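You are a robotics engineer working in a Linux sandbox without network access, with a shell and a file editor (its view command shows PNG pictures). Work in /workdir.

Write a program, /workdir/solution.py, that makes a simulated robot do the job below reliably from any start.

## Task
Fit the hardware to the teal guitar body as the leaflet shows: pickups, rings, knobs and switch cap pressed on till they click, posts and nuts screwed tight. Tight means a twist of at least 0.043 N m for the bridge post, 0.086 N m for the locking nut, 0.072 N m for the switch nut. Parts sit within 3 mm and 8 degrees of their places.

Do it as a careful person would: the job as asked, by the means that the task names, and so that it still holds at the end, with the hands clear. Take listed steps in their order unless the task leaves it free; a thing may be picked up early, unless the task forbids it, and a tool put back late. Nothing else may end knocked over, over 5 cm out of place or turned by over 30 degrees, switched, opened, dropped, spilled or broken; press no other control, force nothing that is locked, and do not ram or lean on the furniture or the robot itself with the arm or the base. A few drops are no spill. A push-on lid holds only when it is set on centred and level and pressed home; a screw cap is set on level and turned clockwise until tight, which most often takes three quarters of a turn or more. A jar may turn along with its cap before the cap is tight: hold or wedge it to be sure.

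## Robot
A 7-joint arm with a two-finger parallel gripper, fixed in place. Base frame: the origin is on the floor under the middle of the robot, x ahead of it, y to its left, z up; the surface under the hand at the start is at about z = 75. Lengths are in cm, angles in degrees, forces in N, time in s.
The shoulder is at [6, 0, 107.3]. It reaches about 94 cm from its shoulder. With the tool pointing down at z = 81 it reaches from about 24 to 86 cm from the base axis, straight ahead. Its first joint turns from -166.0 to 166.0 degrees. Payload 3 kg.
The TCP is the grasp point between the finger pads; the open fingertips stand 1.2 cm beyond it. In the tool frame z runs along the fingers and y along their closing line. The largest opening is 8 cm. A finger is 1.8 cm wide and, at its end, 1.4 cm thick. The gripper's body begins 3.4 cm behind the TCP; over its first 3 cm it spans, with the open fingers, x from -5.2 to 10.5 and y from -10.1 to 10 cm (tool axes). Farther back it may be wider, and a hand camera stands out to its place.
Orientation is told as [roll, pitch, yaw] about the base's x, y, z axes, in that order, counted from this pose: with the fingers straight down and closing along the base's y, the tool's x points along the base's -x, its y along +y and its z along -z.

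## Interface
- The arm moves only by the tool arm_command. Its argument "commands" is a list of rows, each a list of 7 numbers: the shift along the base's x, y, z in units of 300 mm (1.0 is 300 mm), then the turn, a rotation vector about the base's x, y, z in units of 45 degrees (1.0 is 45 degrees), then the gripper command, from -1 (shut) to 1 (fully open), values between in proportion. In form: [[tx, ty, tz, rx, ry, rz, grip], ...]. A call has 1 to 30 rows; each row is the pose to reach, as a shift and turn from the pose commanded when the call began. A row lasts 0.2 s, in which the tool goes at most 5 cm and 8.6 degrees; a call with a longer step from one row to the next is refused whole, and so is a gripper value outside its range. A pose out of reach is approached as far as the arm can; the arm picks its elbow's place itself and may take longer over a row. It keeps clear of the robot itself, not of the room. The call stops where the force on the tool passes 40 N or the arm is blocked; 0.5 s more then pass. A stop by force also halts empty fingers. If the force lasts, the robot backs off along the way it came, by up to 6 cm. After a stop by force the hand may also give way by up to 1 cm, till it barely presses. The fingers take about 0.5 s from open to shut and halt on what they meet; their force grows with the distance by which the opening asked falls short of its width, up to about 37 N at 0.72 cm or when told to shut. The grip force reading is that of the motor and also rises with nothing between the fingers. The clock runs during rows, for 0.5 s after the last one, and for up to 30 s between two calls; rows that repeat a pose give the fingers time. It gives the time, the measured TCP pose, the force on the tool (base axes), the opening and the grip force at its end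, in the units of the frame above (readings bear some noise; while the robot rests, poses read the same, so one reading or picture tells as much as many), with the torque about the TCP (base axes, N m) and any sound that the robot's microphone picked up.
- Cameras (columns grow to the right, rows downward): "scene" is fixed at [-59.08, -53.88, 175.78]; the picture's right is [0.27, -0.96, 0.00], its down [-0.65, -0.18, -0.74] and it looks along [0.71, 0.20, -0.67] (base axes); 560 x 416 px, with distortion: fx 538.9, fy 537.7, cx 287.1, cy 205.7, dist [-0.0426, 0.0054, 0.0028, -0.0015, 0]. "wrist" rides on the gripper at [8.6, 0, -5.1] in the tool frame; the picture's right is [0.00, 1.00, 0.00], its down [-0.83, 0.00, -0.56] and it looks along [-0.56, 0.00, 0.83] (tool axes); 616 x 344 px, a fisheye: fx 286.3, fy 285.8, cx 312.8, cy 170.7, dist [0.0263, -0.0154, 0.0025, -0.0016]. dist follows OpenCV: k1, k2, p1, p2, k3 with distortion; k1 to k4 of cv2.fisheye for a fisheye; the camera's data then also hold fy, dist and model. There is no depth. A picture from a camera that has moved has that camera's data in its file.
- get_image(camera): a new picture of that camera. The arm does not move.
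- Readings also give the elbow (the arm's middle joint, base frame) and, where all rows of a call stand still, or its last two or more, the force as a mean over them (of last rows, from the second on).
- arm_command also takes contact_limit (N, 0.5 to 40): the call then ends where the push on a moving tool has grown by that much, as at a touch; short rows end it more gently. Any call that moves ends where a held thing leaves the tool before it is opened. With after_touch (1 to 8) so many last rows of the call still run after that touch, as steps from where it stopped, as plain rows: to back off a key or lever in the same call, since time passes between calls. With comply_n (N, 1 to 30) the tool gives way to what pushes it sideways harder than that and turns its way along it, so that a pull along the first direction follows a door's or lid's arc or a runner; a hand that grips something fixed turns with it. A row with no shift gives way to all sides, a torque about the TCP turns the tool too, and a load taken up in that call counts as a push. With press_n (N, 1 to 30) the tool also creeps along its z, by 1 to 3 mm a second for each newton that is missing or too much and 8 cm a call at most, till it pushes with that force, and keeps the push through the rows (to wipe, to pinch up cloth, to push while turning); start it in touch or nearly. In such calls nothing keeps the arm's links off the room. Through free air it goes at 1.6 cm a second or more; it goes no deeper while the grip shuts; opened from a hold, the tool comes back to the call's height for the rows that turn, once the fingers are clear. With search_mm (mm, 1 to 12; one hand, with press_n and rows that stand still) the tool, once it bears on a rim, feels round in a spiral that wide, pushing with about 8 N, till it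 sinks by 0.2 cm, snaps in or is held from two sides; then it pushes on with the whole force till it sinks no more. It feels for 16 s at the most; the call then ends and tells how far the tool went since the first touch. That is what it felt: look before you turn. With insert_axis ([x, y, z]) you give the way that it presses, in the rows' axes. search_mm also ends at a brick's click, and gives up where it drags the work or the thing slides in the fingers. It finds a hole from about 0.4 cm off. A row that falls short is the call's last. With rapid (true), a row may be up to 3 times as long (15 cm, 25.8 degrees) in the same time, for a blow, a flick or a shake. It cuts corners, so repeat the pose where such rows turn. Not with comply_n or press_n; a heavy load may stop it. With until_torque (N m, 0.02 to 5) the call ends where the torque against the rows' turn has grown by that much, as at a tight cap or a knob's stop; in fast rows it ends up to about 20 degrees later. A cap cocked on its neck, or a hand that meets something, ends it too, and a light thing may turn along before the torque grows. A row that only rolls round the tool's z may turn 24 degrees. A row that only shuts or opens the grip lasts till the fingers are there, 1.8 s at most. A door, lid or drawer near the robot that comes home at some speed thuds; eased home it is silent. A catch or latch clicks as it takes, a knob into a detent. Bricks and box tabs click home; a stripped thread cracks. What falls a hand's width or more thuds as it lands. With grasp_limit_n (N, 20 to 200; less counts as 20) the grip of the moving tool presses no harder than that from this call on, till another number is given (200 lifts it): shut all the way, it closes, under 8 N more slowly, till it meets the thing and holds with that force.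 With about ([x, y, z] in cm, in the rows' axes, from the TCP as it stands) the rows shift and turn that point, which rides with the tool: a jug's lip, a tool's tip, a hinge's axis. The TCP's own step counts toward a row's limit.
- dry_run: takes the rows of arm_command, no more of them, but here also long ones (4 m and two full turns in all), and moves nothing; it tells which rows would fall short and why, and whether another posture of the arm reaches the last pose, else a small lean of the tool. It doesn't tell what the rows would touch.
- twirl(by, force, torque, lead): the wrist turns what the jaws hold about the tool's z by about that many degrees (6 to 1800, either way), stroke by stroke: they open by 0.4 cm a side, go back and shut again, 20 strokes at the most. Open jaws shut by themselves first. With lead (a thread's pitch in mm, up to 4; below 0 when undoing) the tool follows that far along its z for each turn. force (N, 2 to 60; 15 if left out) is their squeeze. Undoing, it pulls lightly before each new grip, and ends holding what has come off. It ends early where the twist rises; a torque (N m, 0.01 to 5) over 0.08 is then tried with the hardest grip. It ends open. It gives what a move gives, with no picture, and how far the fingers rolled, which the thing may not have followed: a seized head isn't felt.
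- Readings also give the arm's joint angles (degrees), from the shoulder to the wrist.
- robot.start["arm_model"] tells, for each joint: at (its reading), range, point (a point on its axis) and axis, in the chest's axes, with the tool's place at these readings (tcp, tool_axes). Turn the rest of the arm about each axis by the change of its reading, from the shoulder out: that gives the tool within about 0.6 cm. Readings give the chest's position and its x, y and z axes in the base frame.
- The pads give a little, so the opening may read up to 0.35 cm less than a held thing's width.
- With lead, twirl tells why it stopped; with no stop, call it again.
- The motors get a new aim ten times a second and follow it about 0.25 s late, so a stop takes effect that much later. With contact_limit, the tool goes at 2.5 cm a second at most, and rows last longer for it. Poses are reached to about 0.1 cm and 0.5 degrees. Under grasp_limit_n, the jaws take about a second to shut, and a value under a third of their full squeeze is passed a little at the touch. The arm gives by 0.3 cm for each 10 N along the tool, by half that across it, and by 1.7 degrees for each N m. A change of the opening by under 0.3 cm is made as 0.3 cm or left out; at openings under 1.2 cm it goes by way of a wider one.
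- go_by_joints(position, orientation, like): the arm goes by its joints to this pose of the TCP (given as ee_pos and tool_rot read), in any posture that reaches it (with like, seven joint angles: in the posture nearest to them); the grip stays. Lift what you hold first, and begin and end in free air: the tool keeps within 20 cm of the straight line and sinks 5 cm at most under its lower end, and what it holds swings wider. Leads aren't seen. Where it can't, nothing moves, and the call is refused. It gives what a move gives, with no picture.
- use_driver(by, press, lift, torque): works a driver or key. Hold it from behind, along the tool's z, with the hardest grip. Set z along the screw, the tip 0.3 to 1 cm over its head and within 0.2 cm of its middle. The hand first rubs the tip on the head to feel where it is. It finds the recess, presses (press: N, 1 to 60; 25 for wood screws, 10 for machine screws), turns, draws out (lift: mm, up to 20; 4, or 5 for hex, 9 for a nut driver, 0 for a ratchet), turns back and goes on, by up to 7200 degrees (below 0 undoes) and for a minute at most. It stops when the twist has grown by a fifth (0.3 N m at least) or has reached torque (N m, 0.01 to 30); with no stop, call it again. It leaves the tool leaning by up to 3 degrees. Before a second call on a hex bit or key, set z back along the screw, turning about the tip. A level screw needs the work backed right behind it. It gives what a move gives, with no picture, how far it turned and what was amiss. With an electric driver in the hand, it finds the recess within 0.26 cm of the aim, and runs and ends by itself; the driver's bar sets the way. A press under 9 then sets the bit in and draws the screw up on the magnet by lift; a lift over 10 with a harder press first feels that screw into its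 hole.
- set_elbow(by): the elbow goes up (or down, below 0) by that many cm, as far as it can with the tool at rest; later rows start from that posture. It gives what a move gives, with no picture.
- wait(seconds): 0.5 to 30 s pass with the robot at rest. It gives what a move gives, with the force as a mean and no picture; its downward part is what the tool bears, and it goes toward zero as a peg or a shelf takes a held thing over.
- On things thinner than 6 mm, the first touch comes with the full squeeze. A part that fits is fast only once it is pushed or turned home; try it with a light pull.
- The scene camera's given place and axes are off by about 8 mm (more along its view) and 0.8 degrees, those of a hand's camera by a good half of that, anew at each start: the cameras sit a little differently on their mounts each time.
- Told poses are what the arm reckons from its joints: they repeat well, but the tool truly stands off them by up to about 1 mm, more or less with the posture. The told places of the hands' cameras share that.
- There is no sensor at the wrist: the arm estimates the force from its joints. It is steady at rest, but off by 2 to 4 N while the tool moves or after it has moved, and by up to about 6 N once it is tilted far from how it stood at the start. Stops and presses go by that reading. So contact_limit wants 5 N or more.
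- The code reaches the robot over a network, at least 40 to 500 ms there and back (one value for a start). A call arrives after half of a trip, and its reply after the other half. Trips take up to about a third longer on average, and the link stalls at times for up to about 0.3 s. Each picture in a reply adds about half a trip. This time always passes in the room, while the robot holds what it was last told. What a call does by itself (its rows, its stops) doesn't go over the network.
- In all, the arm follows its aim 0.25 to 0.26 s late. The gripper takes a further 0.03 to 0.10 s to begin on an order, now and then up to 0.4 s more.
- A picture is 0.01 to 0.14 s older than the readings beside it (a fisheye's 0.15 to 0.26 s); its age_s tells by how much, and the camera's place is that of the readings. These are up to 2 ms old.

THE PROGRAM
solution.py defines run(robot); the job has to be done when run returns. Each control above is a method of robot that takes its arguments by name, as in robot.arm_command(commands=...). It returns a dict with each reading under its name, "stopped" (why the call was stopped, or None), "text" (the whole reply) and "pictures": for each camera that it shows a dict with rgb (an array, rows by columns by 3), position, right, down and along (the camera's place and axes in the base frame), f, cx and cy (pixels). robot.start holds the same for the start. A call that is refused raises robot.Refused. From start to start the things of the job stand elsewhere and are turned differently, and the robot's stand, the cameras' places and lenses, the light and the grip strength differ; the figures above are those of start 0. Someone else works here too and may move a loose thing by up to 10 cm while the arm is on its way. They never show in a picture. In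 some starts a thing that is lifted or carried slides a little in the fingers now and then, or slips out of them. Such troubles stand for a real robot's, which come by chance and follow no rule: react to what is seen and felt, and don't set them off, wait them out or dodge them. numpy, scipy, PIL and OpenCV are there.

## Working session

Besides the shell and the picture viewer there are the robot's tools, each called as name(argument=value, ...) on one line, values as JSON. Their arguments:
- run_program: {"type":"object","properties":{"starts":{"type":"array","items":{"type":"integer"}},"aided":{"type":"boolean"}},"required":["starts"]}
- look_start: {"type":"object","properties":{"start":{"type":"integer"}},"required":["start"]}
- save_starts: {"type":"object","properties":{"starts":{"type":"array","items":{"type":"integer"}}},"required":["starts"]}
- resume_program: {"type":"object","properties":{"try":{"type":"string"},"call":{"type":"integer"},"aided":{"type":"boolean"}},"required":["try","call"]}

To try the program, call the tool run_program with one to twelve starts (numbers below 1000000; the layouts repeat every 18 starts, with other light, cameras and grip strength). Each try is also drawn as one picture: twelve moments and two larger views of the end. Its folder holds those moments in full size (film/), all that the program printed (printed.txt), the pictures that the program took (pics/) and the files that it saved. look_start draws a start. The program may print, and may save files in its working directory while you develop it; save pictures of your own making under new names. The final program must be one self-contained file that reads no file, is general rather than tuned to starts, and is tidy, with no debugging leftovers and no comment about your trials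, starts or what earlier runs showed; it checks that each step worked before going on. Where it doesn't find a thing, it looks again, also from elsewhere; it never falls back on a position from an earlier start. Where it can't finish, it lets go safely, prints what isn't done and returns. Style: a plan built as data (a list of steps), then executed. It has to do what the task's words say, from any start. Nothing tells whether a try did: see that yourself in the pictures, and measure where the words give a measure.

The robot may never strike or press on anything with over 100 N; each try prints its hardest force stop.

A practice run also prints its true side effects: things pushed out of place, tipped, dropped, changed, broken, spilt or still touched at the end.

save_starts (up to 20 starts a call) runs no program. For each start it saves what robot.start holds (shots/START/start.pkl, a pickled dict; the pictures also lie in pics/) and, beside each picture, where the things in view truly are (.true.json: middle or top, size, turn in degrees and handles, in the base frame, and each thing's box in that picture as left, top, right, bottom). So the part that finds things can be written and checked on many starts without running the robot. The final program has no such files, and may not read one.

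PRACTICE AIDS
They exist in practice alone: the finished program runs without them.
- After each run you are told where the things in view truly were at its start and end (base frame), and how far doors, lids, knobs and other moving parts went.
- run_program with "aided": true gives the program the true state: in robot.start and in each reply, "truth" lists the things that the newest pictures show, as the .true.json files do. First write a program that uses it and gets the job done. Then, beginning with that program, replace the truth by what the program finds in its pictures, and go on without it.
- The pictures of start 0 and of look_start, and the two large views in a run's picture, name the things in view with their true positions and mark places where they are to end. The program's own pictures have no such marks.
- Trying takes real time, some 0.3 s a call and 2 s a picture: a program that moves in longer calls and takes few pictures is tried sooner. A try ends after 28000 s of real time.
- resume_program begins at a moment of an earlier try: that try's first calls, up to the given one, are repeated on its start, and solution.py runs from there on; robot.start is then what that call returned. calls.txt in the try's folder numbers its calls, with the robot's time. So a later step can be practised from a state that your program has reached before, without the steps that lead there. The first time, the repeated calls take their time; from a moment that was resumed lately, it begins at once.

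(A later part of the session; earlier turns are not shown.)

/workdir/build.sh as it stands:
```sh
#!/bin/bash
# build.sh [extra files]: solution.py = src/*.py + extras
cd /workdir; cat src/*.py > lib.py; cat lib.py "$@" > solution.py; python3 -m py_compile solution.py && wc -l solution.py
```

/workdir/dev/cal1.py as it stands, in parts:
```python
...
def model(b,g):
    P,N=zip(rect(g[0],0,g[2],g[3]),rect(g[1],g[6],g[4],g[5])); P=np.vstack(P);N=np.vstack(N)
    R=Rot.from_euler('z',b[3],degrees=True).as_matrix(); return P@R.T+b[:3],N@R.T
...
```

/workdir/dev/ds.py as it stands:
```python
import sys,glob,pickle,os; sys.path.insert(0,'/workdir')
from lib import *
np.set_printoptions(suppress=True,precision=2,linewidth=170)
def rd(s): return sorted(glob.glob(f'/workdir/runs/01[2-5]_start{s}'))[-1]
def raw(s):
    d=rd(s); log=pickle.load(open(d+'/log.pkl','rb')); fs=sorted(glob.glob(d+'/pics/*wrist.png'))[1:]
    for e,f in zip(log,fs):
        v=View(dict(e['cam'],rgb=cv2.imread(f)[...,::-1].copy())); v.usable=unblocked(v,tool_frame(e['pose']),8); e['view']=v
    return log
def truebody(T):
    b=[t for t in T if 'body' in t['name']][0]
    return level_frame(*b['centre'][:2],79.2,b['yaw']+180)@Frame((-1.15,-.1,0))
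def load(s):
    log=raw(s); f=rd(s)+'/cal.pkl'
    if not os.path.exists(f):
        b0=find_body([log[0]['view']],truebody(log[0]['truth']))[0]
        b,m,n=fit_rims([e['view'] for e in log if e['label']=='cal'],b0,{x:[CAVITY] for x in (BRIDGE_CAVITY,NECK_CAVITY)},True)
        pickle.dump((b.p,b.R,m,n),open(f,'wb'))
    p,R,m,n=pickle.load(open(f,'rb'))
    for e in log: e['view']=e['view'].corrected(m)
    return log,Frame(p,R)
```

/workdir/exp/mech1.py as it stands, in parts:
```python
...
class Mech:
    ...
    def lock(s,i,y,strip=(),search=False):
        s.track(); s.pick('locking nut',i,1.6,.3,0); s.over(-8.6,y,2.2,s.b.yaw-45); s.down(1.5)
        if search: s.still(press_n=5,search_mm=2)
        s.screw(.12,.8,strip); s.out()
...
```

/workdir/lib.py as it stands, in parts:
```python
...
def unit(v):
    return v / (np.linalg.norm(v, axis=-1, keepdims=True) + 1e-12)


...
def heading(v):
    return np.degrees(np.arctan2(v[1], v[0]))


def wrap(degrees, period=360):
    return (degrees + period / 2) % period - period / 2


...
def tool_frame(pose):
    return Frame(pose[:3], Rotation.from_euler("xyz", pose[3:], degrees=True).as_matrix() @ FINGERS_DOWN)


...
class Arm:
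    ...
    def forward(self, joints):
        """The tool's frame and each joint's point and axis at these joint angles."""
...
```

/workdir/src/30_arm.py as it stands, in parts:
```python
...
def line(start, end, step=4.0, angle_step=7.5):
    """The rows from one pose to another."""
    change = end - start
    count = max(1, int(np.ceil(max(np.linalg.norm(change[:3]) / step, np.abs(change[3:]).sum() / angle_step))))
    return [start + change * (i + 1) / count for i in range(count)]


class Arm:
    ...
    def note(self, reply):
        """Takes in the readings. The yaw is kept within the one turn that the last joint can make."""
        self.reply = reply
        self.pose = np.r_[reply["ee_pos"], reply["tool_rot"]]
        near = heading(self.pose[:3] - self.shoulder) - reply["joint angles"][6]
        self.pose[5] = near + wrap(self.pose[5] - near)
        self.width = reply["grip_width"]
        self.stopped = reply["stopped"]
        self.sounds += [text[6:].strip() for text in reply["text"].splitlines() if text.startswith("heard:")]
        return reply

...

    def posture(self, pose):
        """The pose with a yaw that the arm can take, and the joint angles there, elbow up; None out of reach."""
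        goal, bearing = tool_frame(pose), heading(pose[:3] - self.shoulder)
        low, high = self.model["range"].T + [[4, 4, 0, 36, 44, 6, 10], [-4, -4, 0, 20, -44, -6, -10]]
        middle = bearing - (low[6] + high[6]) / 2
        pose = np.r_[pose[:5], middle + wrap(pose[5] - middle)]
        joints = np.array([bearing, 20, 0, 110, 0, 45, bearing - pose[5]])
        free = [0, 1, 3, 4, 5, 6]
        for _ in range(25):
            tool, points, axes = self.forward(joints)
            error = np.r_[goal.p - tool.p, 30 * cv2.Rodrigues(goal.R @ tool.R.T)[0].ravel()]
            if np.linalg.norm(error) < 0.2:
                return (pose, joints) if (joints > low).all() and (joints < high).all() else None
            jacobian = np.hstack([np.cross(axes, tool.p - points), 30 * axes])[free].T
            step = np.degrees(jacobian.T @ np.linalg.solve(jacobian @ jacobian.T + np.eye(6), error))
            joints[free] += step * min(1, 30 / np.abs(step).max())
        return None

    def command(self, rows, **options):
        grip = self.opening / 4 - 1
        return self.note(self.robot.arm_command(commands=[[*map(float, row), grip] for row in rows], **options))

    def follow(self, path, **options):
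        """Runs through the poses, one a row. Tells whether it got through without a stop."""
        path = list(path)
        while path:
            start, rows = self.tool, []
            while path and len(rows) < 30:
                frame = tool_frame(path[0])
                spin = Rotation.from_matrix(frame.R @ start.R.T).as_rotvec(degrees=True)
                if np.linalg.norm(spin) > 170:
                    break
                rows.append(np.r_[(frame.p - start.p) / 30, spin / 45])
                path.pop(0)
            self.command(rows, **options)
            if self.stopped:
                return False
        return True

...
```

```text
twirl {'by': 60, 'force': 40, 'torque': 0.5, 'lead': 0.8} h=0.08 t: 628.4 | ee_pos: [51.1,11.48,80.77] | tool_rot: [-0.3,-1.5,-96.4] | mean force: [-1.64,0.72,-1.08] | torque: [-0.1,-0.21,-0.14] | grip_width: 2.81 | joint angles: [39.8,19.2,-22.4,142.4,16.4,21.5,99.6] | fingers rolled: 60.0 | strokes: 1
  TRUE switch nut [51.1, 11.3, 79.7] 65.0 0 [79.4, 80.1] in body [14.92 -8.38  0.4 ]
.
.
.
.
.
.
.
.
.
.
.
.
.
.
.
.
.
.
.
.
.
.
.
.
.
.
.
.
.
.
.
.
.
.
.
.
.
.
.
.
.
.
.
.
.
.
.
.
.
.
.
.
.
.
.
.
.
.
.
.

start 9: the program crashed; ended at 309 s after 136 calls; force stops 0; side effects: none; picture: runs/013_start9/film.png
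truly, at the start (base frame, cm): teal guitar body middle [47.6, 7.5, 78.2], turned -90.0 degrees; tailpiece middle [59.4, -33.8, 76.7], turned -17.0 degrees; bridge middle [53.5, -23.8, 76.8], turned 57.0 degrees; switch plate middle [41.0, 45.6, 77.2], turned -94.0 degrees; bridge post middle [48.6, -35.3, 76.0], turned 162.0 degrees; bridge post middle [43.4, -20.5, 77.1], turned -56.0 degrees; locking nut middle [40.6, -35.1, 75.6], turned -128.0 degrees; locking nut middle [53.5, -14.9, 75.6], turned -83.0 degrees; chrome pickup middle [61.8, 34.0, 77.2], turned 168.0 degrees; black pickup middle [58.6, 44.2, 77.2], turned -94.0 degrees; pickup ring middle [42.4, 35.3, 76.5], turned 116.0 degrees; pickup ring middle [52.2, 34.4, 76.5], turned -4.0 degrees; switch nut middle [57.6, 49.5, 75.9], turned -6.0 degrees; switch cap middle [33.5, 42.7, 75.5], turned -105.0 degrees; control knob middle [37.1, -16.9, 76.3], turned -109.0 degrees; control knob middle [41.5, -29.3, 76.8], turned -58.0 degrees
truly, at the end (base frame, cm): teal guitar body middle [47.6, 7.5, 78.2], turned -90.0 degrees; tailpiece middle [59.4, -33.8, 76.7], turned -17.0 degrees; bridge middle [53.5, -23.8, 76.8], turned 57.0 degrees; switch plate middle [41.0, 45.6, 77.2], turned -94.0 degrees; bridge post middle [48.6, -35.3, 76.0], turned 162.0 degrees; bridge post middle [43.4, -20.5, 77.1], turned -56.0 degrees; locking nut middle [40.6, -35.1, 75.6], turned -128.0 degrees; locking nut middle [53.5, -14.9, 75.6], turned -83.0 degrees; chrome pickup middle [61.8, 34.0, 77.2], turned 168.0 degrees; black pickup middle [58.6, 44.2, 77.2], turned -94.0 degrees; pickup ring middle [42.4, 35.3, 76.5], turned 116.0 degrees; pickup ring middle [52.2, 34.4, 76.5], turned -4.0 degrees; switch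 nut middle [57.6, 49.5, 75.9], turned -6.0 degrees; switch cap middle [33.5, 42.7, 75.5], turned -105.0 degrees; control knob middle [37.1, -16.9, 76.3], turned -109.0 degrees; control knob middle [41.5, -29.3, 76.8], turned -58.0 degrees
SHORT switch cap [ 34.3  42.1  83.4   0.    0.  -32.8] [ 34.34  42.11  83.5    0.2    0.3  -19.5 ] None [163.3, -52.1, -109.3, 130.3, -67.9, 53.1, 119.0]
SHORT black pickup [ 58.6  44.2  86.8   0.    0.  -50. ] [ 40.51  42.47  84.45  -0.1    0.5  -27.7 ] None [163.7, -53.1, -111.0, 122.6, -64.2, 55.5, 118.7]
SHORT black pickup [58.6 44.2 86.8  0.   0.  70. ] [55.58 43.83 86.37  0.2   0.   52.5 ] None [163.7, -91.9, -88.8, 95.5, -91.6, 91.3, 26.6]
SHORT black pickup [ 58.6  44.2  86.8   0.    0.  190. ] [55.86 43.71 86.41  0.2   0.2  61.4 ] None [163.8, -88.2, -91.6, 95.0, -88.1, 88.4, 17.3]
SHORT switch plate [ 41.8  45.   85.1   0.    0.  -37.5] [ 41.8   45.02  85.15   0.1    0.2  -25.5 ] None [163.8, -65.8, -104.4, 116.2, -72.9, 67.2, 119.0]
SHORT switch nut [ 58.3  48.8  83.8   0.    0.  -46.2] [ 42.89  45.12  85.15   0.1    0.3  -26.5 ] None [163.8, -67.3, -104.0, 114.5, -73.7, 68.5, 118.8]
SHORT switch nut [57.9 50.5 83.8  0.   0.  73.8] [46.68 46.33 84.79  0.    0.3  -2.1 ] None [163.8, -91.7, -91.2, 106.3, -91.7, 89.3, 92.2]
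Traceback (most recent call last):
  File "solution.py", line 522, in run
    look(t['name'],t['centre'],15 if max(t['size'])<4 else 17,30,bear+az,A)
    ~~~~^^^^^^^^^^^^^^^^^^^^^^^^^^^^^^^^^^^^^^^^^^^^^^^^^^^^^^^^^^^^^^^^^^^
  File "solution.py", line 502, in look
    ok=arm.follow(route(arm,pose,rel))
  File "solution.py", line 252, in follow
    self.command(rows, **options)
    ~~~~~~~~~~~~^^^^^^^^^^^^^^^^^
  File "solution.py", line 238, in command
    return self.note(self.robot.arm_command(commands=[[*map(float, row), grip] for row in rows], **options))
                     ~~~~~~~~~~~~~~~~~~~~~~^^^^^^^^^^^^^^^^^^^^^^^^^^^^^^^^^^^^^^^^^^^^^^^^^^^^^^^^^^^^^^^^
Refused: row 1 steps farther than a row can; nothing moved

start 14: the program ran to its end; ended at 371 s after 164 calls; force stops 0; side effects: none; picture: runs/013_start14/film.png
truly, at the start (base frame, cm): teal guitar body middle [42.6, 7.5, 78.2], turned -90.0 degrees; tailpiece middle [29.3, -22.1, 76.7], turned -140.0 degrees; bridge middle [57.0, -33.2, 76.6], turned 146.0 degrees; switch plate middle [35.0, 45.5, 77.2], turned -90.0 degrees; bridge post middle [51.0, -18.7, 75.9], turned 14.0 degrees; bridge post middle [45.8, -32.9, 77.1], turned -179.0 degrees; locking nut middle [50.5, -35.4, 76.7], turned 58.0 degrees; locking nut middle [41.8, -34.2, 76.7], turned 170.0 degrees; chrome pickup middle [52.7, 36.8, 77.2], turned -90.0 degrees; black pickup middle [58.1, 43.2, 77.1], turned -107.0 degrees; pickup ring middle [43.1, 36.8, 76.5], turned -90.0 degrees; pickup ring middle [43.1, 45.2, 76.5], turned -90.0 degrees; switch nut middle [40.3, 50.3, 75.3], turned 89.0 degrees; switch cap middle [50.4, 43.7, 76.7], turned -83.0 degrees; control knob middle [40.9, -28.1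, 76.8], turned 178.0 degrees; control knob middle [44.2, -18.7, 76.3], turned -110.0 degrees
truly, at the end (base frame, cm): teal guitar body middle [42.5, 7.5, 78.2], turned -90.0 degrees; tailpiece middle [29.3, -22.1, 76.7], turned -140.0 degrees; bridge middle [57.0, -33.2, 76.6], turned 146.0 degrees; switch plate middle [35.0, 45.5, 77.2], turned -90.0 degrees; bridge post middle [51.0, -18.7, 75.9], turned 14.0 degrees; bridge post middle [45.8, -32.9, 77.1], turned -179.0 degrees; locking nut middle [50.5, -35.4, 76.7], turned 58.0 degrees; locking nut middle [41.8, -34.2, 76.7], turned 170.0 degrees; chrome pickup middle [52.7, 36.8, 77.2], turned -90.0 degrees; black pickup middle [58.1, 43.2, 77.1], turned -107.0 degrees; pickup ring middle [43.1, 36.8, 76.5], turned -90.0 degrees; pickup ring middle [43.1, 45.2, 76.5], turned -90.0 degrees; switch nut middle [40.3, 50.3, 75.3], turned 89.0 degrees; switch cap middle [50.4, 43.7, 76.7], turned -83.0 degrees; control knob middle [32.8, 1.4, 80.1], turned 87.0 degrees; control knob middle [44.2, -18.7, 76.3], turned -110.0 degrees
9.7] | mean force: [0.71,0.05,0.54] | torque: [-0.02,0.05,0.19] | grip_width: 2.4 | joint angles: [83.6,-34.9,-132.3,140.3,-61.9,28.2,-85.4] | joints allow a turn about the tool's z of: [230.0,-130.0]
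over t: 351.9 | ee_pos: [32.98,1.27,82.19] | tool_rot: [0.0,0.2,0.2] | torque: [0.18,0.1,0.31] | grip_width: 2.4 | joint angles: [118.5,22.0,-94.3,172.4,67.8,23.9,-42.3] | joints allow a turn about the tool's z of: [160.0,-170.0]
down h=1.12 t: 353.5 | ee_pos: [32.95,1.27,81.87] | tool_rot: [0.0,0.2,0.2] | torque: [0.21,-0.01,0.14] | grip_width: 2.4 | joint angles: [116.3,20.6,-92.1,172.2,68.1,22.3,-42.7] | joints allow a turn about the tool's z of: [170.0,-170.0] | stopped in row 5: F changed by as much as was asked; cp now lies on the row
{'press_n': 5, 'search_mm': 3} h=0.27 t: 359.5 | ee_pos: [32.78,1.37,81.02] | tool_rot: [0.2,-0.5,0.3] | mean force: [-2.0,0.09,5.68] | torque: [0.03,0.11,0.23] | grip_width: 2.4 | joint angles: [109.1,16.1,-84.9,172.0,70.1,17.1,-45.0] | joints allow a turn about the tool's z of: [170.0,-170.0] | the tool went since the first touch: [-0.18,0.09,-0.84] | stopped in row 3: it sank and bears again,or is held from two sides; cp is
{'press_n': 10} h=0.19 t: 360.8 | ee_pos: [32.78,1.36,80.94] | tool_rot: [0.2,-0.6,0.3] | mean force: [-2.61,1.08,10.05] | torque: [-0.06,0.02,0.25] | grip_width: 2.4 | joint angles: [107.9,15.5,-83.7,172.0,70.4,16.4,-45.3] | joints allow a turn about the tool's z of: [170.0,-170.0]
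{'press_n': 14} h=0.06 t: 362.1 | ee_pos: [32.74,1.37,80.81] | tool_rot: [0.2,-0.6,0.3] | mean force: [-2.87,1.13,9.53] | torque: [0.0,0.11,0.24] | grip_width: 2.4 | joint angles: [106.3,15.2,-82.1,171.8,70.8,15.9,-45.7] | joints allow a turn about the tool's z of: [170.0,-170.0] | heard: snap
before pull t: 364.4 | ee_pos: [32.75,1.37,80.81] | tool_rot: [0.1,-0.6,0.5] | mean force: [-2.64,0.89,8.02] | torque: [-0.06,0.17,0.35] | grip_width: 2.4 | joint angles: [106.3,15.3,-82.0,171.8,70.7,15.9,-45.7] | joints allow a turn about the tool's z of: [170.0,-170.0]
pull t: 367.0 | ee_pos: [32.72,1.39,80.81] | tool_rot: [-0.1,-0.4,0.2] | mean force: [-0.49,0.5,1.0] | torque: [-0.12,0.1,0.28] | grip_width: 2.4 | joint angles: [106.7,15.7,-82.1,171.8,70.3,16.3,-44.8] | joints allow a turn about the tool's z of: [170.0,-170.0]
  TRUE control knob [32.8, 1.4, 80.1] 87.0 0 [79.4, 80.8] in body [-4.85  9.96  0.87]
.
.
.
.
.
.
.
.
.
.
.
.
.
.
.
.
.
.
.
.
.
.
.
.
.
.
.
.
.
.
.
.
.
.
.
.
.
.
.
.
.
.
.
.
.
.
.
.
.
.
.
.
.
.
.
.
.
.
.
.

start 2: the program ran to its end; ended at 352 s after 136 calls; force stops 0; side effects: none; picture: runs/013_start2/film.png
truly, at the start (base frame, cm): teal guitar body middle [31.8, 42.5, 78.2], turned -45.0 degrees; tailpiece middle [64.0, 18.9, 76.7], turned 146.0 degrees; bridge middle [62.1, 24.2, 76.8], turned -45.0 degrees; switch plate middle [-0.2, 64.1, 77.2], turned -44.0 degrees; bridge post middle [51.7, 19.9, 77.1], turned -58.0 degrees; bridge post middle [71.3, 26.8, 75.7], turned 144.0 degrees; locking nut middle [44.7, 17.4, 76.7], turned -75.0 degrees; locking nut middle [46.1, 5.7, 75.6], turned 152.0 degrees; chrome pickup middle [22.7, 70.6, 77.2], turned -143.0 degrees; black pickup middle [13.8, 62.1, 77.2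], turned -118.0 degrees; pickup ring middle [-5.8, 62.4, 76.1], turned 30.0 degrees; pickup ring middle [1.9, 72.6, 76.3], turned -78.0 degrees; switch nut middle [3.5, 50.9, 75.3], turned 6.0 degrees; switch cap middle [11.8, 78.2, 76.7], turned 32.0 degrees; control knob middle [47.0, 23.1, 76.3], turned -124.0 degrees; control knob middle [56.4, 9.8, 76.8], turned -54.0 degrees
truly, at the end (base frame, cm): teal guitar body middle [31.8, 42.5, 78.2], turned -45.0 degrees; tailpiece middle [64.0, 18.9, 76.7], turned 146.0 degrees; bridge middle [62.1, 24.2, 76.8], turned -45.0 degrees; switch plate middle [-0.2, 64.1, 77.2], turned -44.0 degrees; bridge post middle [51.7, 19.9, 77.1], turned -58.0 degrees; bridge post middle [71.3, 26.8, 75.7], turned 144.0 degrees; locking nut middle [44.7, 17.4, 76.7], turned -75.0 degrees; locking nut middle [46.1, 5.7, 75.6], turned 152.0 degrees; chrome pickup middle [22.7, 70.6, 77.2], turned -143.0 degrees; black pickup middle [13.8, 62.1, 77.2], turned -118.0 degrees; pickup ring middle [-5.8, 62.4, 76.1], turned 30.0 degrees; pickup ring middle [1.9, 72.6, 76.3], turned -78.0 degrees; switch nut middle [3.5, 50.9, 75.3], turned 6.0 degrees; switch cap middle [11.8, 78.2, 76.7], turned 32.0 degrees; control knob middle [47.0, 23.1, 76.3], turned -124.0 degrees; control knob middle [56.4, 9.8, 76.8], turned -54.0 degrees
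{'teal guitar body': 1, 'tailpiece': 1, 'bridge': 1, 'switch plate': 1, 'bridge post': 2, 'locking nut': 2, 'chrome pickup': 1, 'black pickup': 1, 'pickup ring': 2, 'switch nut': 1, 'switch cap': 1, 'control knob': 3} 351.1
EXP 2
.
.
.
.
.
.
.
.
.
.
.
.
.
.
.
.
.
.
.
.
.
.
.
.
.
.
.
.
.
.
.
.
.
.
.
.
.
.
.
.
.
.
.
.
.
.
.
.
.
.
.
.
.
.
.
.
.
.
.
.

start 7: the program ran to its end; ended at 369 s after 130 calls; force stops 0; side effects: none; picture: runs/013_start7/film.png
truly, at the start (base frame, cm): teal guitar body middle [52.6, 12.5, 78.2], turned -90.0 degrees; tailpiece middle [63.8, -26.1, 76.7], turned -91.0 degrees; bridge middle [68.2, -16.8, 76.8], turned -177.0 degrees; switch plate middle [44.2, 48.1, 77.2], turned -86.0 degrees; bridge post middle [51.8, -15.0, 77.1], turned 75.0 degrees; bridge post middle [40.4, -16.8, 75.7], turned -50.0 degrees; locking nut middle [38.6, -29.5, 75.6], turned 113.0 degrees; locking nut middle [44.7, -12.9, 76.7], turned 179.0 degrees; chrome pickup middle [68.0, 40.4, 77.1], turned 144.0 degrees; black pickup middle [62.8, 54.7, 76.7], turned 96.0 degrees; pickup ring middle [52.9, 40.0, 76.5], turned -86.0 degrees; pickup ring middle [52.3, 48.3, 76.5], turned -86.0 degrees; switch nut middle [39.2, 49.0, 76.5], turned -22.0 degrees; switch cap middle [40.3, 40.2, 76.7], turned 49.0 degrees; control knob middle [58.8, -13.2, 76.8], turned -133.0 degrees; control knob middle [50.1, -24.5, 76.8], turned 83.0 degrees
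truly, at the end (base frame, cm): teal guitar body middle [52.6, 12.5, 78.2], turned -90.0 degrees; tailpiece middle [63.8, -26.1, 76.7], turned -91.0 degrees; bridge middle [68.2, -16.8, 76.8], turned -177.0 degrees; switch plate middle [44.2, 48.1, 77.2], turned -86.0 degrees; bridge post middle [51.8, -15.0, 77.1], turned 75.0 degrees; bridge post middle [40.4, -16.8, 75.7], turned -50.0 degrees; locking nut middle [38.6, -29.5, 75.6], turned 113.0 degrees; locking nut middle [44.7, -12.9, 76.7], turned 179.0 degrees; chrome pickup middle [68.0, 40.4, 77.1], turned 144.0 degrees; black pickup middle [62.8, 54.7, 76.7], turned 96.0 degrees; pickup ring middle [52.9, 40.0, 76.5], turned -86.0 degrees; pickup ring middle [52.3, 48.3, 76.5], turned -86.0 degrees; switch nut middle [39.2, 49.0, 76.5], turned -22.0 degrees; switch cap middle [40.3, 40.2, 76.7], turned 49.0 degrees; control knob middle [58.8, -13.2, 76.8], turned -133.0 degrees; control knob middle [50.1, -24.5, 76.8], turned 83.0 degrees
{'teal guitar body': 1, 'tailpiece': 1, 'bridge': 1, 'switch plate': 1, 'bridge post': 2, 'locking nut': 2, 'chrome pickup': 1, 'black pickup': 1, 'pickup ring': 2, 'switch nut': 1, 'switch cap': 1, 'control knob': 2} 368.6
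EXP 7
.
.
.
.
.
.
.
.
.
.
.
.
.
.
.
.
.
.
.
.
.
.
.
.
.
.
.
.
.
.
.
.
.
.
.
.
.
.
.
.
.
.
.
.
.
.
.
.
.
.
.
.
.
.
.
.
.
.
.
.

start 10: the program crashed; ended at 250 s after 112 calls; force stops 0; side effects: none; picture: runs/013_start10/film.png
truly, at the start (base frame, cm): teal guitar body middle [47.6, 12.5, 78.2], turned -90.0 degrees; tailpiece middle [47.7, -11.2, 75.5], turned 92.0 degrees; bridge middle [40.3, -29.7, 76.7], turned 151.0 degrees; switch plate middle [45.9, 52.0, 77.2], turned -100.0 degrees; bridge post middle [63.5, -13.2, 76.0], turned -46.0 degrees; bridge post middle [33.4, -16.1, 76.0], turned 130.0 degrees; locking nut middle [56.0, -15.9, 76.7], turned 10.0 degrees; locking nut middle [38.8, -15.2, 76.7], turned -106.0 degrees; chrome pickup middle [39.6, 54.8, 76.8], turned -10.0 degrees; black pickup middle [63.5, 53.4, 77.0], turned 108.0 degrees; pickup ring middle [62.4, 41.3, 76.5], turned -100.0 degrees; pickup ring middle [52.6, 54.4, 76.5], turned -170.0 degrees; switch nut middle [48.6, 39.1, 76.5], turned -1.0 degrees; switch cap middle [39.5, 43.8, 76.7], turned 119.0 degrees; control knob middle [40.7, -22.4, 76.8], turned -5.0 degrees; control knob middle [58.4, -30.2, 76.3], turned -108.0 degrees
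truly, at the end (base frame, cm): teal guitar body middle [47.6, 12.5, 78.2], turned -90.0 degrees; tailpiece middle [47.7, -11.2, 75.5], turned 92.0 degrees; bridge middle [40.3, -29.7, 76.7], turned 151.0 degrees; switch plate middle [45.9, 52.0, 77.2], turned -100.0 degrees; bridge post middle [33.4, -16.1, 76.0], turned 130.0 degrees; locking nut middle [38.8, -15.2, 76.7], turned -106.0 degrees; chrome pickup middle [39.6, 54.8, 76.8], turned -10.0 degrees; black pickup middle [63.5, 53.4, 77.0], turned 108.0 degrees; pickup ring middle [62.4, 41.3, 76.5], turned -100.0 degrees; pickup ring middle [52.6, 54.4, 76.5], turned -170.0 degrees; switch nut middle [48.6, 39.1, 76.5], turned -1.0 degrees; switch cap middle [39.5, 43.8, 76.7], turned 119.0 degrees; control knob middle [40.7, -22.4, 76.8], turned -5.0 degrees; control knob middle [33.4, -27.5, 76.2], turned -93.0 degrees; pickup rack middle [53.5, 46.1, 76.3], turned -100.0 degrees
SHORT switch nut [ 49.4  38.4  84.4   0.    0.  -47.5] [ 49.38  38.35  84.49   0.1    0.1  -42.9 ] None [163.5, -47.3, -119.4, 117.1, -55.5, 50.8, 119.2]
SHORT pickup ring [ 62.5  41.3  86.1   0.    0.  -53.8] [ 52.77  38.93  84.98  -0.4    0.6  -45.2 ] None [163.9, -52.4, -118.1, 110.0, -56.6, 56.0, 118.7]
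SHORT pickup ring [ 61.   44.2  86.1   0.    0.  193.7] [ 5.889e+01  4.246e+01  8.618e+01 -1.000e-01 -1.000e-01  1.822e+02] None [163.7, -90.8, -89.8, 91.2, -90.6, 90.1, -107.3]
SHORT switch cap [ 40.4  43.2  84.6   0.    0.  -37.4] [ 40.39  43.33  84.68   0.     0.2  -26.3 ] None [163.7, -56.4, -109.0, 121.2, -66.9, 58.7, 118.9]
SHORT switch plate [ 46.8  51.4  85.1   0.    0.  -37.5] [ 40.64  43.49  84.67   0.     0.2  -26.2 ] None [164.1, -56.6, -109.1, 120.6, -66.9, 58.9, 118.6]
SHORT switch plate [45.9 53.1 85.1  0.   0.  82.5] [42.59 46.84 84.9   0.3   0.3  13.8 ] None [163.8, -98.7, -87.4, 111.3, -96.8, 95.3, 80.9]
Traceback (most recent call last):
  File "solution.py", line 522, in run
    look(t['name'],t['centre'],15 if max(t['size'])<4 else 17,30,bear+az,A)
    ~~~~^^^^^^^^^^^^^^^^^^^^^^^^^^^^^^^^^^^^^^^^^^^^^^^^^^^^^^^^^^^^^^^^^^^
  File "solution.py", line 502, in look
    ok=arm.follow(route(arm,pose,rel))
  File "solution.py", line 252, in follow
    self.command(rows, **options)
    ~~~~~~~~~~~~^^^^^^^^^^^^^^^^^
  File "solution.py", line 238, in command
    return self.note(self.robot.arm_command(commands=[[*map(float, row), grip] for row in rows], **options))
                     ~~~~~~~~~~~~~~~~~~~~~~^^^^^^^^^^^^^^^^^^^^^^^^^^^^^^^^^^^^^^^^^^^^^^^^^^^^^^^^^^^^^^^^
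Refused: row 1 steps farther than a row can; nothing moved

start 11: the program ran to its end; ended at 350 s after 136 calls; force stops 0; side effects: none; picture: runs/013_start11/film.png
truly, at the start (base frame, cm): teal guitar body middle [46.0, -28.3, 78.2], turned -135.0 degrees; tailpiece middle [24.5, -61.8, 76.7], turned -135.0 degrees; bridge middle [35.9, -50.5, 75.6], turned -108.0 degrees; switch plate middle [69.2, 7.0, 77.2], turned -126.0 degrees; bridge post middle [8.3, -48.1, 77.1], turned 87.0 degrees; bridge post middle [24.4, -43.5, 77.1], turned 124.0 degrees; locking nut middle [25.2, -68.2, 75.6], turned -81.0 degrees; locking nut middle [14.9, -53.8, 76.7], turned 81.0 degrees; chrome pickup middle [81.5, -13.2, 77.2], turned 29.0 degrees; black pickup middle [59.7, 4.9, 77.0], turned 67.0 degrees; pickup ring middle [73.8, -8.7, 76.5], turned -49.0 degrees; pickup ring middle [73.6, 2.4, 76.5], turned -127.0 degrees; switch nut middle [65.8, -7.2, 75.9], turned -47.0 degrees; switch cap middle [65.9, 10.5, 76.7], turned 154.0 degrees; control knob middle [20.6, -50.2, 76.8], turned 19.0 degrees; control knob middle [19.9, -41.9, 76.8], turned -58.0 degrees
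truly, at the end (base frame, cm): teal guitar body middle [46.0, -28.3, 78.2], turned -135.0 degrees; tailpiece middle [24.5, -61.8, 76.7], turned -135.0 degrees; switch plate middle [69.2, 7.0, 77.2], turned -126.0 degrees; bridge post middle [8.3, -48.1, 77.1], turned 87.0 degrees; bridge post middle [24.4, -43.5, 77.1], turned 124.0 degrees; locking nut middle [14.9, -53.8, 76.7], turned 81.0 degrees; chrome pickup middle [81.5, -13.2, 77.2], turned 29.0 degrees; black pickup middle [59.7, 4.9, 77.0], turned 67.0 degrees; pickup ring middle [73.8, -8.7, 76.5], turned -49.0 degrees; pickup ring middle [73.6, 2.4, 76.5], turned -127.0 degrees; switch nut middle [65.8, -7.2, 75.9], turned -47.0 degrees; switch cap middle [65.9, 10.5, 76.7], turned 154.0 degrees; control knob middle [20.6, -50.2, 76.8], turned 19.0 degrees; control knob middle [19.9, -41.9, 76.8], turned -58.0 degrees; control knob middle [12.3, -44.0, 76.8], turned -13.0 degrees; pickup rack middle [73.4, -1.7, 76.3], turned -126.0 degrees
{'teal guitar body': 1, 'tailpiece': 1, 'bridge': 1, 'switch plate': 1, 'bridge post': 2, 'locking nut': 2, 'chrome pickup': 1, 'black pickup': 1, 'pickup ring': 2, 'switch nut': 1, 'switch cap': 1, 'control knob': 3} 349.0
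EXP 11
.
.
.
.
.
.
.
.
.
.
.
.
.
.
.
.
.
.
.
.
.
.
.
.
.
.
.
.
.
.
.
.
.
.
.
.
.
.
.
.
.
.
.
.
.
.
.
.
.
.
.
.
.
.
.
.
.
.
.
.
```

```bash
cd /workdir
for s in 1 5; do sed -n '/EXP/,$p' runs/013_start$s/printed.txt | grep -v '^\.$' | sed -e 's/| joints allow[^|]*//; s/| torque: [^|]*//; s/| tool_rot[^|]*//; s/| grip_width[^|]*//; s/ee_pos: //; s/joint angles: /J/; s/mean force: /F/; s/t: [0-9.]* |//' | cut -c1-250 | head -$((s==1?14:15)); done
```

```text
EXP 1
track [ 0.03 -0.02  0.  ] 0.02 85
  TRUE tailpiece [75.7, -33.4, 76.7] -82.0 0 [76.1, 77.3] in body [-39.84 -13.35  -2.5 ]
pick tailpiece  [75.72,-33.43,77.5] | F[0.63,-0.01,-1.86] | J[-30.9,65.8,9.0,58.6,-9.9,56.4,-29.5] 
over  [62.46,-2.08,83.1] | J[-33.0,29.1,29.9,122.8,-25.3,34.3,-74.9] 
down h=0.10  [62.45,-2.11,80.7] | J[-32.5,32.5,28.9,122.0,-28.7,32.4,-72.6] 
  TRUE tailpiece [62.5, -2.1, 79.7] 0.0 0 [79.2, 80.3] in body [-8.6  -0.02  0.5 ]
track [-0.01 -0.01  0.  ] 0.01 88
  TRUE locking nut [59.9, -17.0, 75.6] 53.0 0 [75.0, 76.2] in body [-23.5    2.53  -3.6 ]
pick locking nut  [59.94,-16.97,76.39] | F[0.85,0.02,-1.62] | J[-46.8,38.8,26.9,119.8,-36.2,29.5,-82.5] 
over  [58.48,-2.08,83.14] | J[-34.0,23.7,29.7,131.4,-23.7,29.8,-30.3] 
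down h=2.08  [58.44,-2.11,82.67] | J[-33.6,24.3,29.1,131.3,-24.2,29.4,-29.9] | stopped in row 6: F changed by as much as was asked; cp now lies on the row
twirl {'by': 720, 'force': 15, 'torque': 0.12, 'lead': 0.8} h=1.86  [58.31,-2.27,82.45] | F[1.27,1.27,-0.79] | J[32.2,25.4,-32.3,131.0,27.4,30.2,114.0] | fingers rolled: 720.0 | strokes: 5
twirl {'by': 720, 'force': 15, 'torque': 0.12, 'lead': 0.8} h=1.60  [58.3,-2.24,82.19] | F[1.39,-0.32,-2.53] | J[31.1,25.5,-31.2,131.1,28.3,29.7,113.2] | fingers rolled: 720.0 | strokes: 5
EXP 5
SHORT [44.05 14.72 89.56  0.    0.    9.87]  [44.01,14.75,89.52] | J[-16.7,-5.7,39.2,154.5,6.5,30.3,6.7] 
track [-0.   -0.03  0.  ] 0.09 88
  TRUE tailpiece [31.2, -18.3, 76.7] -31.0 0 [76.1, 77.2] in body [-29.86  11.39  -2.53]
pick tailpiece  [31.25,-18.33,77.44] | F[1.37,1.36,-0.79] | J[-35.5,11.5,-0.6,168.8,-0.7,-0.2,-94.3] 
over  [42.69,2.92,83.12] | J[-12.1,2.6,16.1,161.7,-1.7,16.0,-84.1] 
down h=0.13  [42.73,2.93,80.7] | J[-14.9,8.3,16.6,160.7,-11.4,11.7,-77.2] 
  TRUE tailpiece [42.7, 2.9, 79.7] 0.0 0 [79.2, 80.3] in body [-8.65 -0.09  0.47]
SHORT [44.07 14.72 89.56  0.    0.    9.96]  [44.13,14.72,89.51] | J[-14.4,-5.5,36.6,154.7,7.1,29.6,5.5] 
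track [-0.02 -0.01  0.  ] -0.08 87
  TRUE locking nut [41.1, -28.7, 76.7] 101.0 0 [76.1, 77.3] in body [-40.24   1.44  -2.53]
pick locking nut  [41.08,-28.63,77.62] | F[-1.28,1.5,-1.18] | J[-66.2,23.9,21.2,143.2,-32.5,16.1,-104.9] 
over  [38.5,2.93,83.24] | J[-53.1,-5.4,63.9,168.3,19.9,15.0,-53.2] 
down h=2.04  [38.5,2.94,82.79] | J[-56.3,-3.4,65.5,168.5,14.6,13.5,-49.6] | stopped in row 6: F changed by as much as was asked; cp now lies on the row
twirl {'by': 720, 'force': 15, 'torque': 0.12, 'lead': 0.8} h=2.02  [38.15,2.85,82.77] | J[-70.9,-9.2,86.0,167.6,36.3,16.2,75.0] | stopped: F passed its limit at 40 N (the readings are from after the stop); | fingers rolled: 115.0 | strokes: 2
```

```bash
cd /workdir; cat > /tmp/t.py <<'E'
import sys; sys.path.insert(0,'/workdir/dev')
from ds import *
np.set_printoptions(precision=0)
class R: start=pickle.load(open('/workdir/shots/0/start.pkl','rb'))
a=Arm(R)
def ik(pose,j,free):
    goal=tool_frame(pose); j=np.array(j,float)
    for _ in range(60):
        tool,points,axes=a.forward(j); e=np.r_[goal.p-tool.p,30*cv2.Rodrigues(goal.R@tool.R.T)[0].ravel()]
        if np.linalg.norm(e)<.05: return j,points[3]
        J=np.hstack([np.cross(axes,tool.p-points),30*axes])[free].T
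        st=np.degrees(J.T@np.linalg.solve(J@J.T+np.eye(6)*.3,e)); j[free]+=st*min(1,20/np.abs(st).max())
for r in (26,29,32.5,37,42):
    print('r',r)
    for j5 in (0,20,40,60,80):
        print('  ',ik(np.array([6+r,0,82,0,0,0.]),[j5*1.3,20,-j5,160,j5,20,-j5/2],[0,1,2,3,5,6]))
E
python3 /tmp/t.py
```

```text
r 26
   (array([ -0.,  -8.,   0., 180.,   0.,   7.,  -0.]), array([ 10.,   0., 140.]))
   (array([-14.,  -8.,  21., 179.,  20.,   8., -13.]), array([ 10.,   2., 140.]))
   (array([ 145.,    9., -131.,  178.,   40.,   10.,  -26.]), array([ 10.,   5., 139.]))
   (array([ 124.,   15., -104.,  175.,   60.,   16.,  -39.]), array([  9.,   9., 138.]))
   (array([116.,  35., -89., 173.,  80.,  35., -51.]), array([  5.,  20., 133.]))
r 29
   (array([ -0.,  -4.,   0., 175.,   0.,   9.,  -0.]), array([ 12.,   0., 139.]))
   (array([ 142.,    5., -136.,  174.,   20.,   10.,  -13.]), array([ 12.,   3., 139.]))
   (array([ 118.,    8., -105.,  173.,   40.,   12.,  -27.]), array([ 12.,   6., 139.]))
   (array([108.,  17., -90., 170.,  60.,  19., -41.]), array([ 11.,  11., 138.]))
   (array([108.,  39., -85., 167.,  80.,  40., -52.]), array([  7.,  22., 131.]))
r 32.5
   (array([  0.,   0.,  -0., 169.,   0.,  11.,  -0.]), array([ 14.,   0., 139.]))
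   (array([ 86.,   4., -80., 168.,  20.,  12., -14.]), array([ 14.,   3., 139.]))
   (array([ 90.,  10., -79., 167.,  40.,  15., -28.]), array([ 14.,   7., 138.]))
   (array([ 95.,  20., -79., 164.,  60.,  23., -42.]), array([ 13.,  13., 136.]))
   (array([101.,  45., -81., 161.,  80.,  45., -52.]), array([  9.,  24., 129.]))
r 37
   (array([ -0.,   5.,  -0., 161.,   0.,  14.,  -0.]), array([ 17.,   0., 138.]))
   (array([ 47.,   7., -43., 160.,  20.,  15., -14.]), array([ 17.,   4., 138.]))
   (array([ 70.,  14., -61., 159.,  40.,  19., -28.]), array([ 17.,   8., 137.]))
   (array([ 84.,  26., -71., 156.,  60.,  28., -42.]), array([ 16.,  15., 135.]))
   (array([ 94.,  52., -78., 154.,  80.,  51., -52.]), array([ 12.,  26., 126.]))
r 42
   (array([ -0.,  10.,  -0., 152.,   0.,  17.,  -0.]), array([ 20.,   0., 137.]))
   (array([ 34.,  13., -30., 151.,  20.,  19., -14.]), array([ 20.,   4., 137.]))
   (array([ 59.,  19., -51., 150.,  40.,  23., -29.]), array([ 19.,  10., 136.]))
   (array([ 75.,  32., -66., 147.,  60.,  34., -42.]), array([ 18.,  17., 132.]))
   (array([ 87.,  58., -77., 145.,  80.,  57., -51.]), array([ 15.,  27., 122.]))
```

```bash
cd /workdir; python3 - <<'E'
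s=open('src/30_arm.py').read()
a=s.index("    def posture("); b=s.index("    def command(")
s=s[:a]+'''    def posture(self, pose):
        """The pose with a yaw that the arm can take, and the joint angles there; None out of reach.

        The elbow is up, and swung to the left the more the nearer the hand is, where the arm would else lock.
        """
        goal = tool_frame(pose)
        away = (goal(-20.7 * Z) - self.shoulder) * [1, 1, 0]
        left, swing = np.cross(Z, unit(away)), np.clip(0.4 * (68 - np.linalg.norm(away)), 0, 18)
        low, high = self.model["range"].T + [[4, 4, 4, 36, 20, 6, 10], [-4, -4, -4, -1, -20, -6, -10]]
        joints = np.array([heading(away) + 6 * swing, 25, -5 * swing, 130, 4 * swing, 30, heading(away) - pose[5]])
        joints[6] -= 3 * swing
        for _ in range(25):
            tool, points, axes = self.forward(joints)
            error = np.r_[goal.p - tool.p, 30 * cv2.Rodrigues(goal.R @ tool.R.T)[0].ravel(),
                          swing - (points[3] - self.shoulder) @ left]
            if np.linalg.norm(error) < 0.2:
                middle = (low[6] + high[6]) / 2
                joints[6] = middle + wrap(joints[6] - middle)
                if (joints < low).any() or (joints > high).any():
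                    return None
                return np.r_[pose[:5], self.unwound(pose, joints)], joints
            elbow = np.cross(axes, points[3] - points) @ left * (np.arange(7) < 3)
            jacobian = np.c_[np.cross(axes, tool.p - points), 30 * axes, elbow].T
            step = np.degrees(jacobian.T @ np.linalg.solve(jacobian @ jacobian.T + np.eye(7), error))
            joints += step * min(1, 30 / np.abs(step).max())
        return None

    def unwound(self, pose, joints):
        """The pose's yaw within the one turn that the last joint can make."""
        near = heading(pose[:3] - self.shoulder) - joints[6]
        return near + wrap(pose[5] - near)

'''+s[b:]
s=s.replace('''        """Takes in the readings. The yaw is kept within the one turn that the last joint can make."""
''','').replace('''        near = heading(self.pose[:3] - self.shoulder) - reply["joint angles"][6]
        self.pose[5] = near + wrap(self.pose[5] - near)
''','''        self.joints = np.array(reply["joint angles"], float)
        self.pose[5] = self.unwound(self.pose, self.joints)
''')
s=s.replace('''            start, rows = self.tool, []
''','''            path = line(self.pose, path[0], 4.8, 8.4) + path[1:]
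            start, rows = self.tool, []
''').replace('''                path.pop(0)
            self.command(rows, **options)
            if self.stopped:
''','''                last = path.pop(0)
            self.command(rows, **options)
            if self.stopped or np.abs(self.pose - last).max() > 4:
''')
open('src/30_arm.py','w').write(s)
E
cat > exp/j1.py <<'E'

import time
np.set_printoptions(suppress=True,precision=1,linewidth=200)
def run(robot):
    a=Arm(robot)
    def gj(p):
        pose,j=a.posture(np.array(p,float)); t=time.time(); t0=a.reply['t']
        try: a.note(robot.go_by_joints(position=pose[:3].tolist(),orientation=[pose[3],pose[4],wrap(pose[5])],like=j.tolist()))
        except robot.Refused as e: print('refused',pose,e); return
        print(pose,'err',np.abs(a.pose-pose).max().round(2),'J',j,'dJ',a.joints-j,'sim %.1f real %.1f'%(a.reply['t']-t0,time.time()-t))
    for p in ([50,0,95,0,0,0],[50,0,95,0,0,120],[50,0,95,0,0,-120],[33,0,90,0,0,0],[40,40,90,0,0,0],[40,-40,90,0,0,100],[40,-38,90,0,0,100],[55,-45,90,0,0,-100],[45,-30,92,0,52,-30],[45,-30,92,0,-27,100]): gj(p)
    t=time.time(); r=robot.dry_run(commands=[[0,1,0,0,0,0,1],[0,2,0,0,0,2,1]]); print(time.time()-t,r['text'][:300])
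    t=time.time(); t0=a.reply['t']; a.note(robot.set_elbow(by=5)); print('elbow',a.joints,a.pose,a.reply['t']-t0,time.time()-t)
E
./build.sh exp/j1.py; cat > /tmp/t.py <<'E'
import sys,time; sys.path.insert(0,'/workdir/dev')
from ds import *
np.set_printoptions(precision=0)
class R: start=pickle.load(open('/workdir/shots/0/start.pkl','rb'))
a=Arm(R); t=time.time()
for p in ([32.7,0,82,0,0,0],[32.7,0,86,0,0,90],[38.5,0,82,0,0,0],[50,0,77,0,0,-150],[85,0,77,0,0,0],[90,0,77,0,-20,0],[50,0,77,0,52,90],[50,0,77,0,52,-90],[50,0,77,0,52,0],[40,0,77,0,-27,0],[45,0,77,0,-27,0],[40,0,77,0,-27,180],[50,0,77,50,0,90],[0,50,77,0,0,0]):
    r=a.posture(np.array(p,float)); print(p,r and (r[0][5].round(),r[1]))
print(time.time()-t)
E
python3 /tmp/t.py
```

```text
509 solution.py
[32.7, 0, 82, 0, 0, 0] (np.float64(0.0), array([114.,  27., -91., 172.,  74.,  28., -49.]))
[32.7, 0, 86, 0, 0, 90] None
[38.5, 0, 82, 0, 0, 0] (np.float64(-0.0), array([ 95.,  22., -79., 164.,  63.,  25., -43.]))
[50, 0, 77, 0, 0, -150] None
[85, 0, 77, 0, 0, 0] (np.float64(-0.0), array([-0., 72., -0., 48.,  0., 61., -0.]))
[90, 0, 77, 0, -20, 0] (np.float64(-0.0), array([-0., 72., -0., 53.,  0., 34., -0.]))
[50, 0, 77, 0, 52, 90] (np.float64(90.0), array([ 51.,  36., -35., 135., -44.,  43., -31.]))
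[50, 0, 77, 0, 52, -90] (np.float64(-90.0), array([  8.,  33., -24., 131.,  72.,  69.,  16.]))
[50, 0, 77, 0, 52, 0] (np.float64(0.0), array([  9.,  43., -10., 105.,   6.,  84.,  -5.]))
[40, 0, 77, 0, -27, 0] None
[45, 0, 77, 0, -27, 0] None
[40, 0, 77, 0, -27, 180] (np.float64(180.0), array([  45.,   25.,  -39.,  146.,   25.,   45., -199.]))
[50, 0, 77, 50, 0, 90] (np.float64(90.0), array([ 10.,  42., -11., 107.,   6.,  82., -95.]))
[0, 50, 77, 0, 0, 0] (np.float64(-0.0), array([123.,  30., -22., 133.,  30.,  21.,  75.]))
0.019379615783691406
```

run_program(starts=[1])

```text
start 1: the program crashed; ended at 15 s after 3 calls; force stops 0; side effects: none; picture: runs/014_start1/film.png
truly, at the start (base frame, cm): teal guitar body middle [62.6, 7.5, 78.2], turned -90.0 degrees; tailpiece middle [75.7, -33.4, 76.7], turned -82.0 degrees; bridge middle [69.7, -29.5, 76.8], turned -91.0 degrees; switch plate middle [55.1, 46.0, 77.2], turned -87.0 degrees; bridge post middle [69.8, -19.5, 75.9], turned -144.0 degrees; bridge post middle [76.3, -22.4, 77.1], turned 0.0 degrees; locking nut middle [59.9, -17.0, 75.6], turned 53.0 degrees; locking nut middle [53.1, -29.1, 76.7], turned 69.0 degrees; chrome pickup middle [73.3, 38.3, 77.2], turned -87.0 degrees; black pickup middle [77.3, 47.5, 77.2], turned -32.0 degrees; pickup ring middle [60.3, 41.3, 76.5], turned 126.0 degrees; pickup ring middle [54.8, 50.2, 76.4], turned 78.0 degrees; switch nut middle [54.1, 33.4, 76.5], turned -16.0 degrees; switch cap middle [73.9, 30.9, 75.5], turned -144.0 degrees; control knob middle [49.7, -20.8, 76.8], turned -70.0 degrees; control knob middle [59.4, -26.1, 76.8], turned 50.0 degrees
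truly, at the end (base frame, cm): teal guitar body middle [62.6, 7.5, 78.2], turned -90.0 degrees; tailpiece middle [75.7, -33.4, 76.7], turned -82.0 degrees; bridge middle [69.7, -29.5, 76.8], turned -91.0 degrees; switch plate middle [55.1, 46.0, 77.2], turned -87.0 degrees; bridge post middle [69.8, -19.5, 75.9], turned -144.0 degrees; bridge post middle [76.3, -22.4, 77.1], turned 0.0 degrees; locking nut middle [59.9, -17.0, 75.6], turned 53.0 degrees; locking nut middle [53.1, -29.1, 76.7], turned 69.0 degrees; black pickup middle [77.3, 47.5, 77.2], turned -32.0 degrees; pickup ring middle [54.8, 50.2, 76.4], turned 78.0 degrees; control knob middle [49.7, -20.8, 76.8], turned -70.0 degrees; control knob middle [59.4, -26.1, 76.8], turned 50.0 degrees; control knob middle [57.8, -31.0, 76.8], turned -77.0 degrees; hardware rack middle [62.2, -28.5, 76.0], turned -91.0 degrees; leaflet middle [89.4, 10.0, 88.3], turned -90.0 degrees
[50.  0. 95.  0.  0. -0.] err 0.2 J [ 113.3   18.6 -111.9  146.2   25.3   43.8  -18.5] dJ [-2.7  1.8  2.8 -0.4  2.3  1.1 -1.8] sim 4.0 real 3.7
[ 50.   0.  95.   0.   0. 120.] err 0.1 J [ 113.2   18.6 -111.8  146.2   25.3   43.8 -138.5] dJ [-1.1  0.7  1.2 -0.2  1.2  0.4 -0.9] sim 4.1 real 3.7
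[  50.    0.   95.    0.    0. -120.] err 0.2 J [ 113.2   18.6 -111.8  146.2   25.3   43.8  101.5] dJ [-3.7  3.2  3.7 -0.5  4.4  1.6 -3.3] sim 6.7 real 6.5
Traceback (most recent call last):
  File "solution.py", line 507, in run
    for p in ([50,0,95,0,0,0],[50,0,95,0,0,120],[50,0,95,0,0,-120],[33,0,90,0,0,0],[40,40,90,0,0,0],[40,-40,90,0,0,100],[40,-38,90,0,0,100],[55,-45,90,0,0,-100],[45,-30,92,0,52,-30],[45,-30,92,0,-27,100]): gj(p)
                                                                                                                                                                                                              ~~^^^
  File "solution.py", line 503, in gj
    pose,j=a.posture(np.array(p,float)); t=time.time(); t0=a.reply['t']
    ^^^^^^
TypeError: cannot unpack non-iterable NoneType object
```

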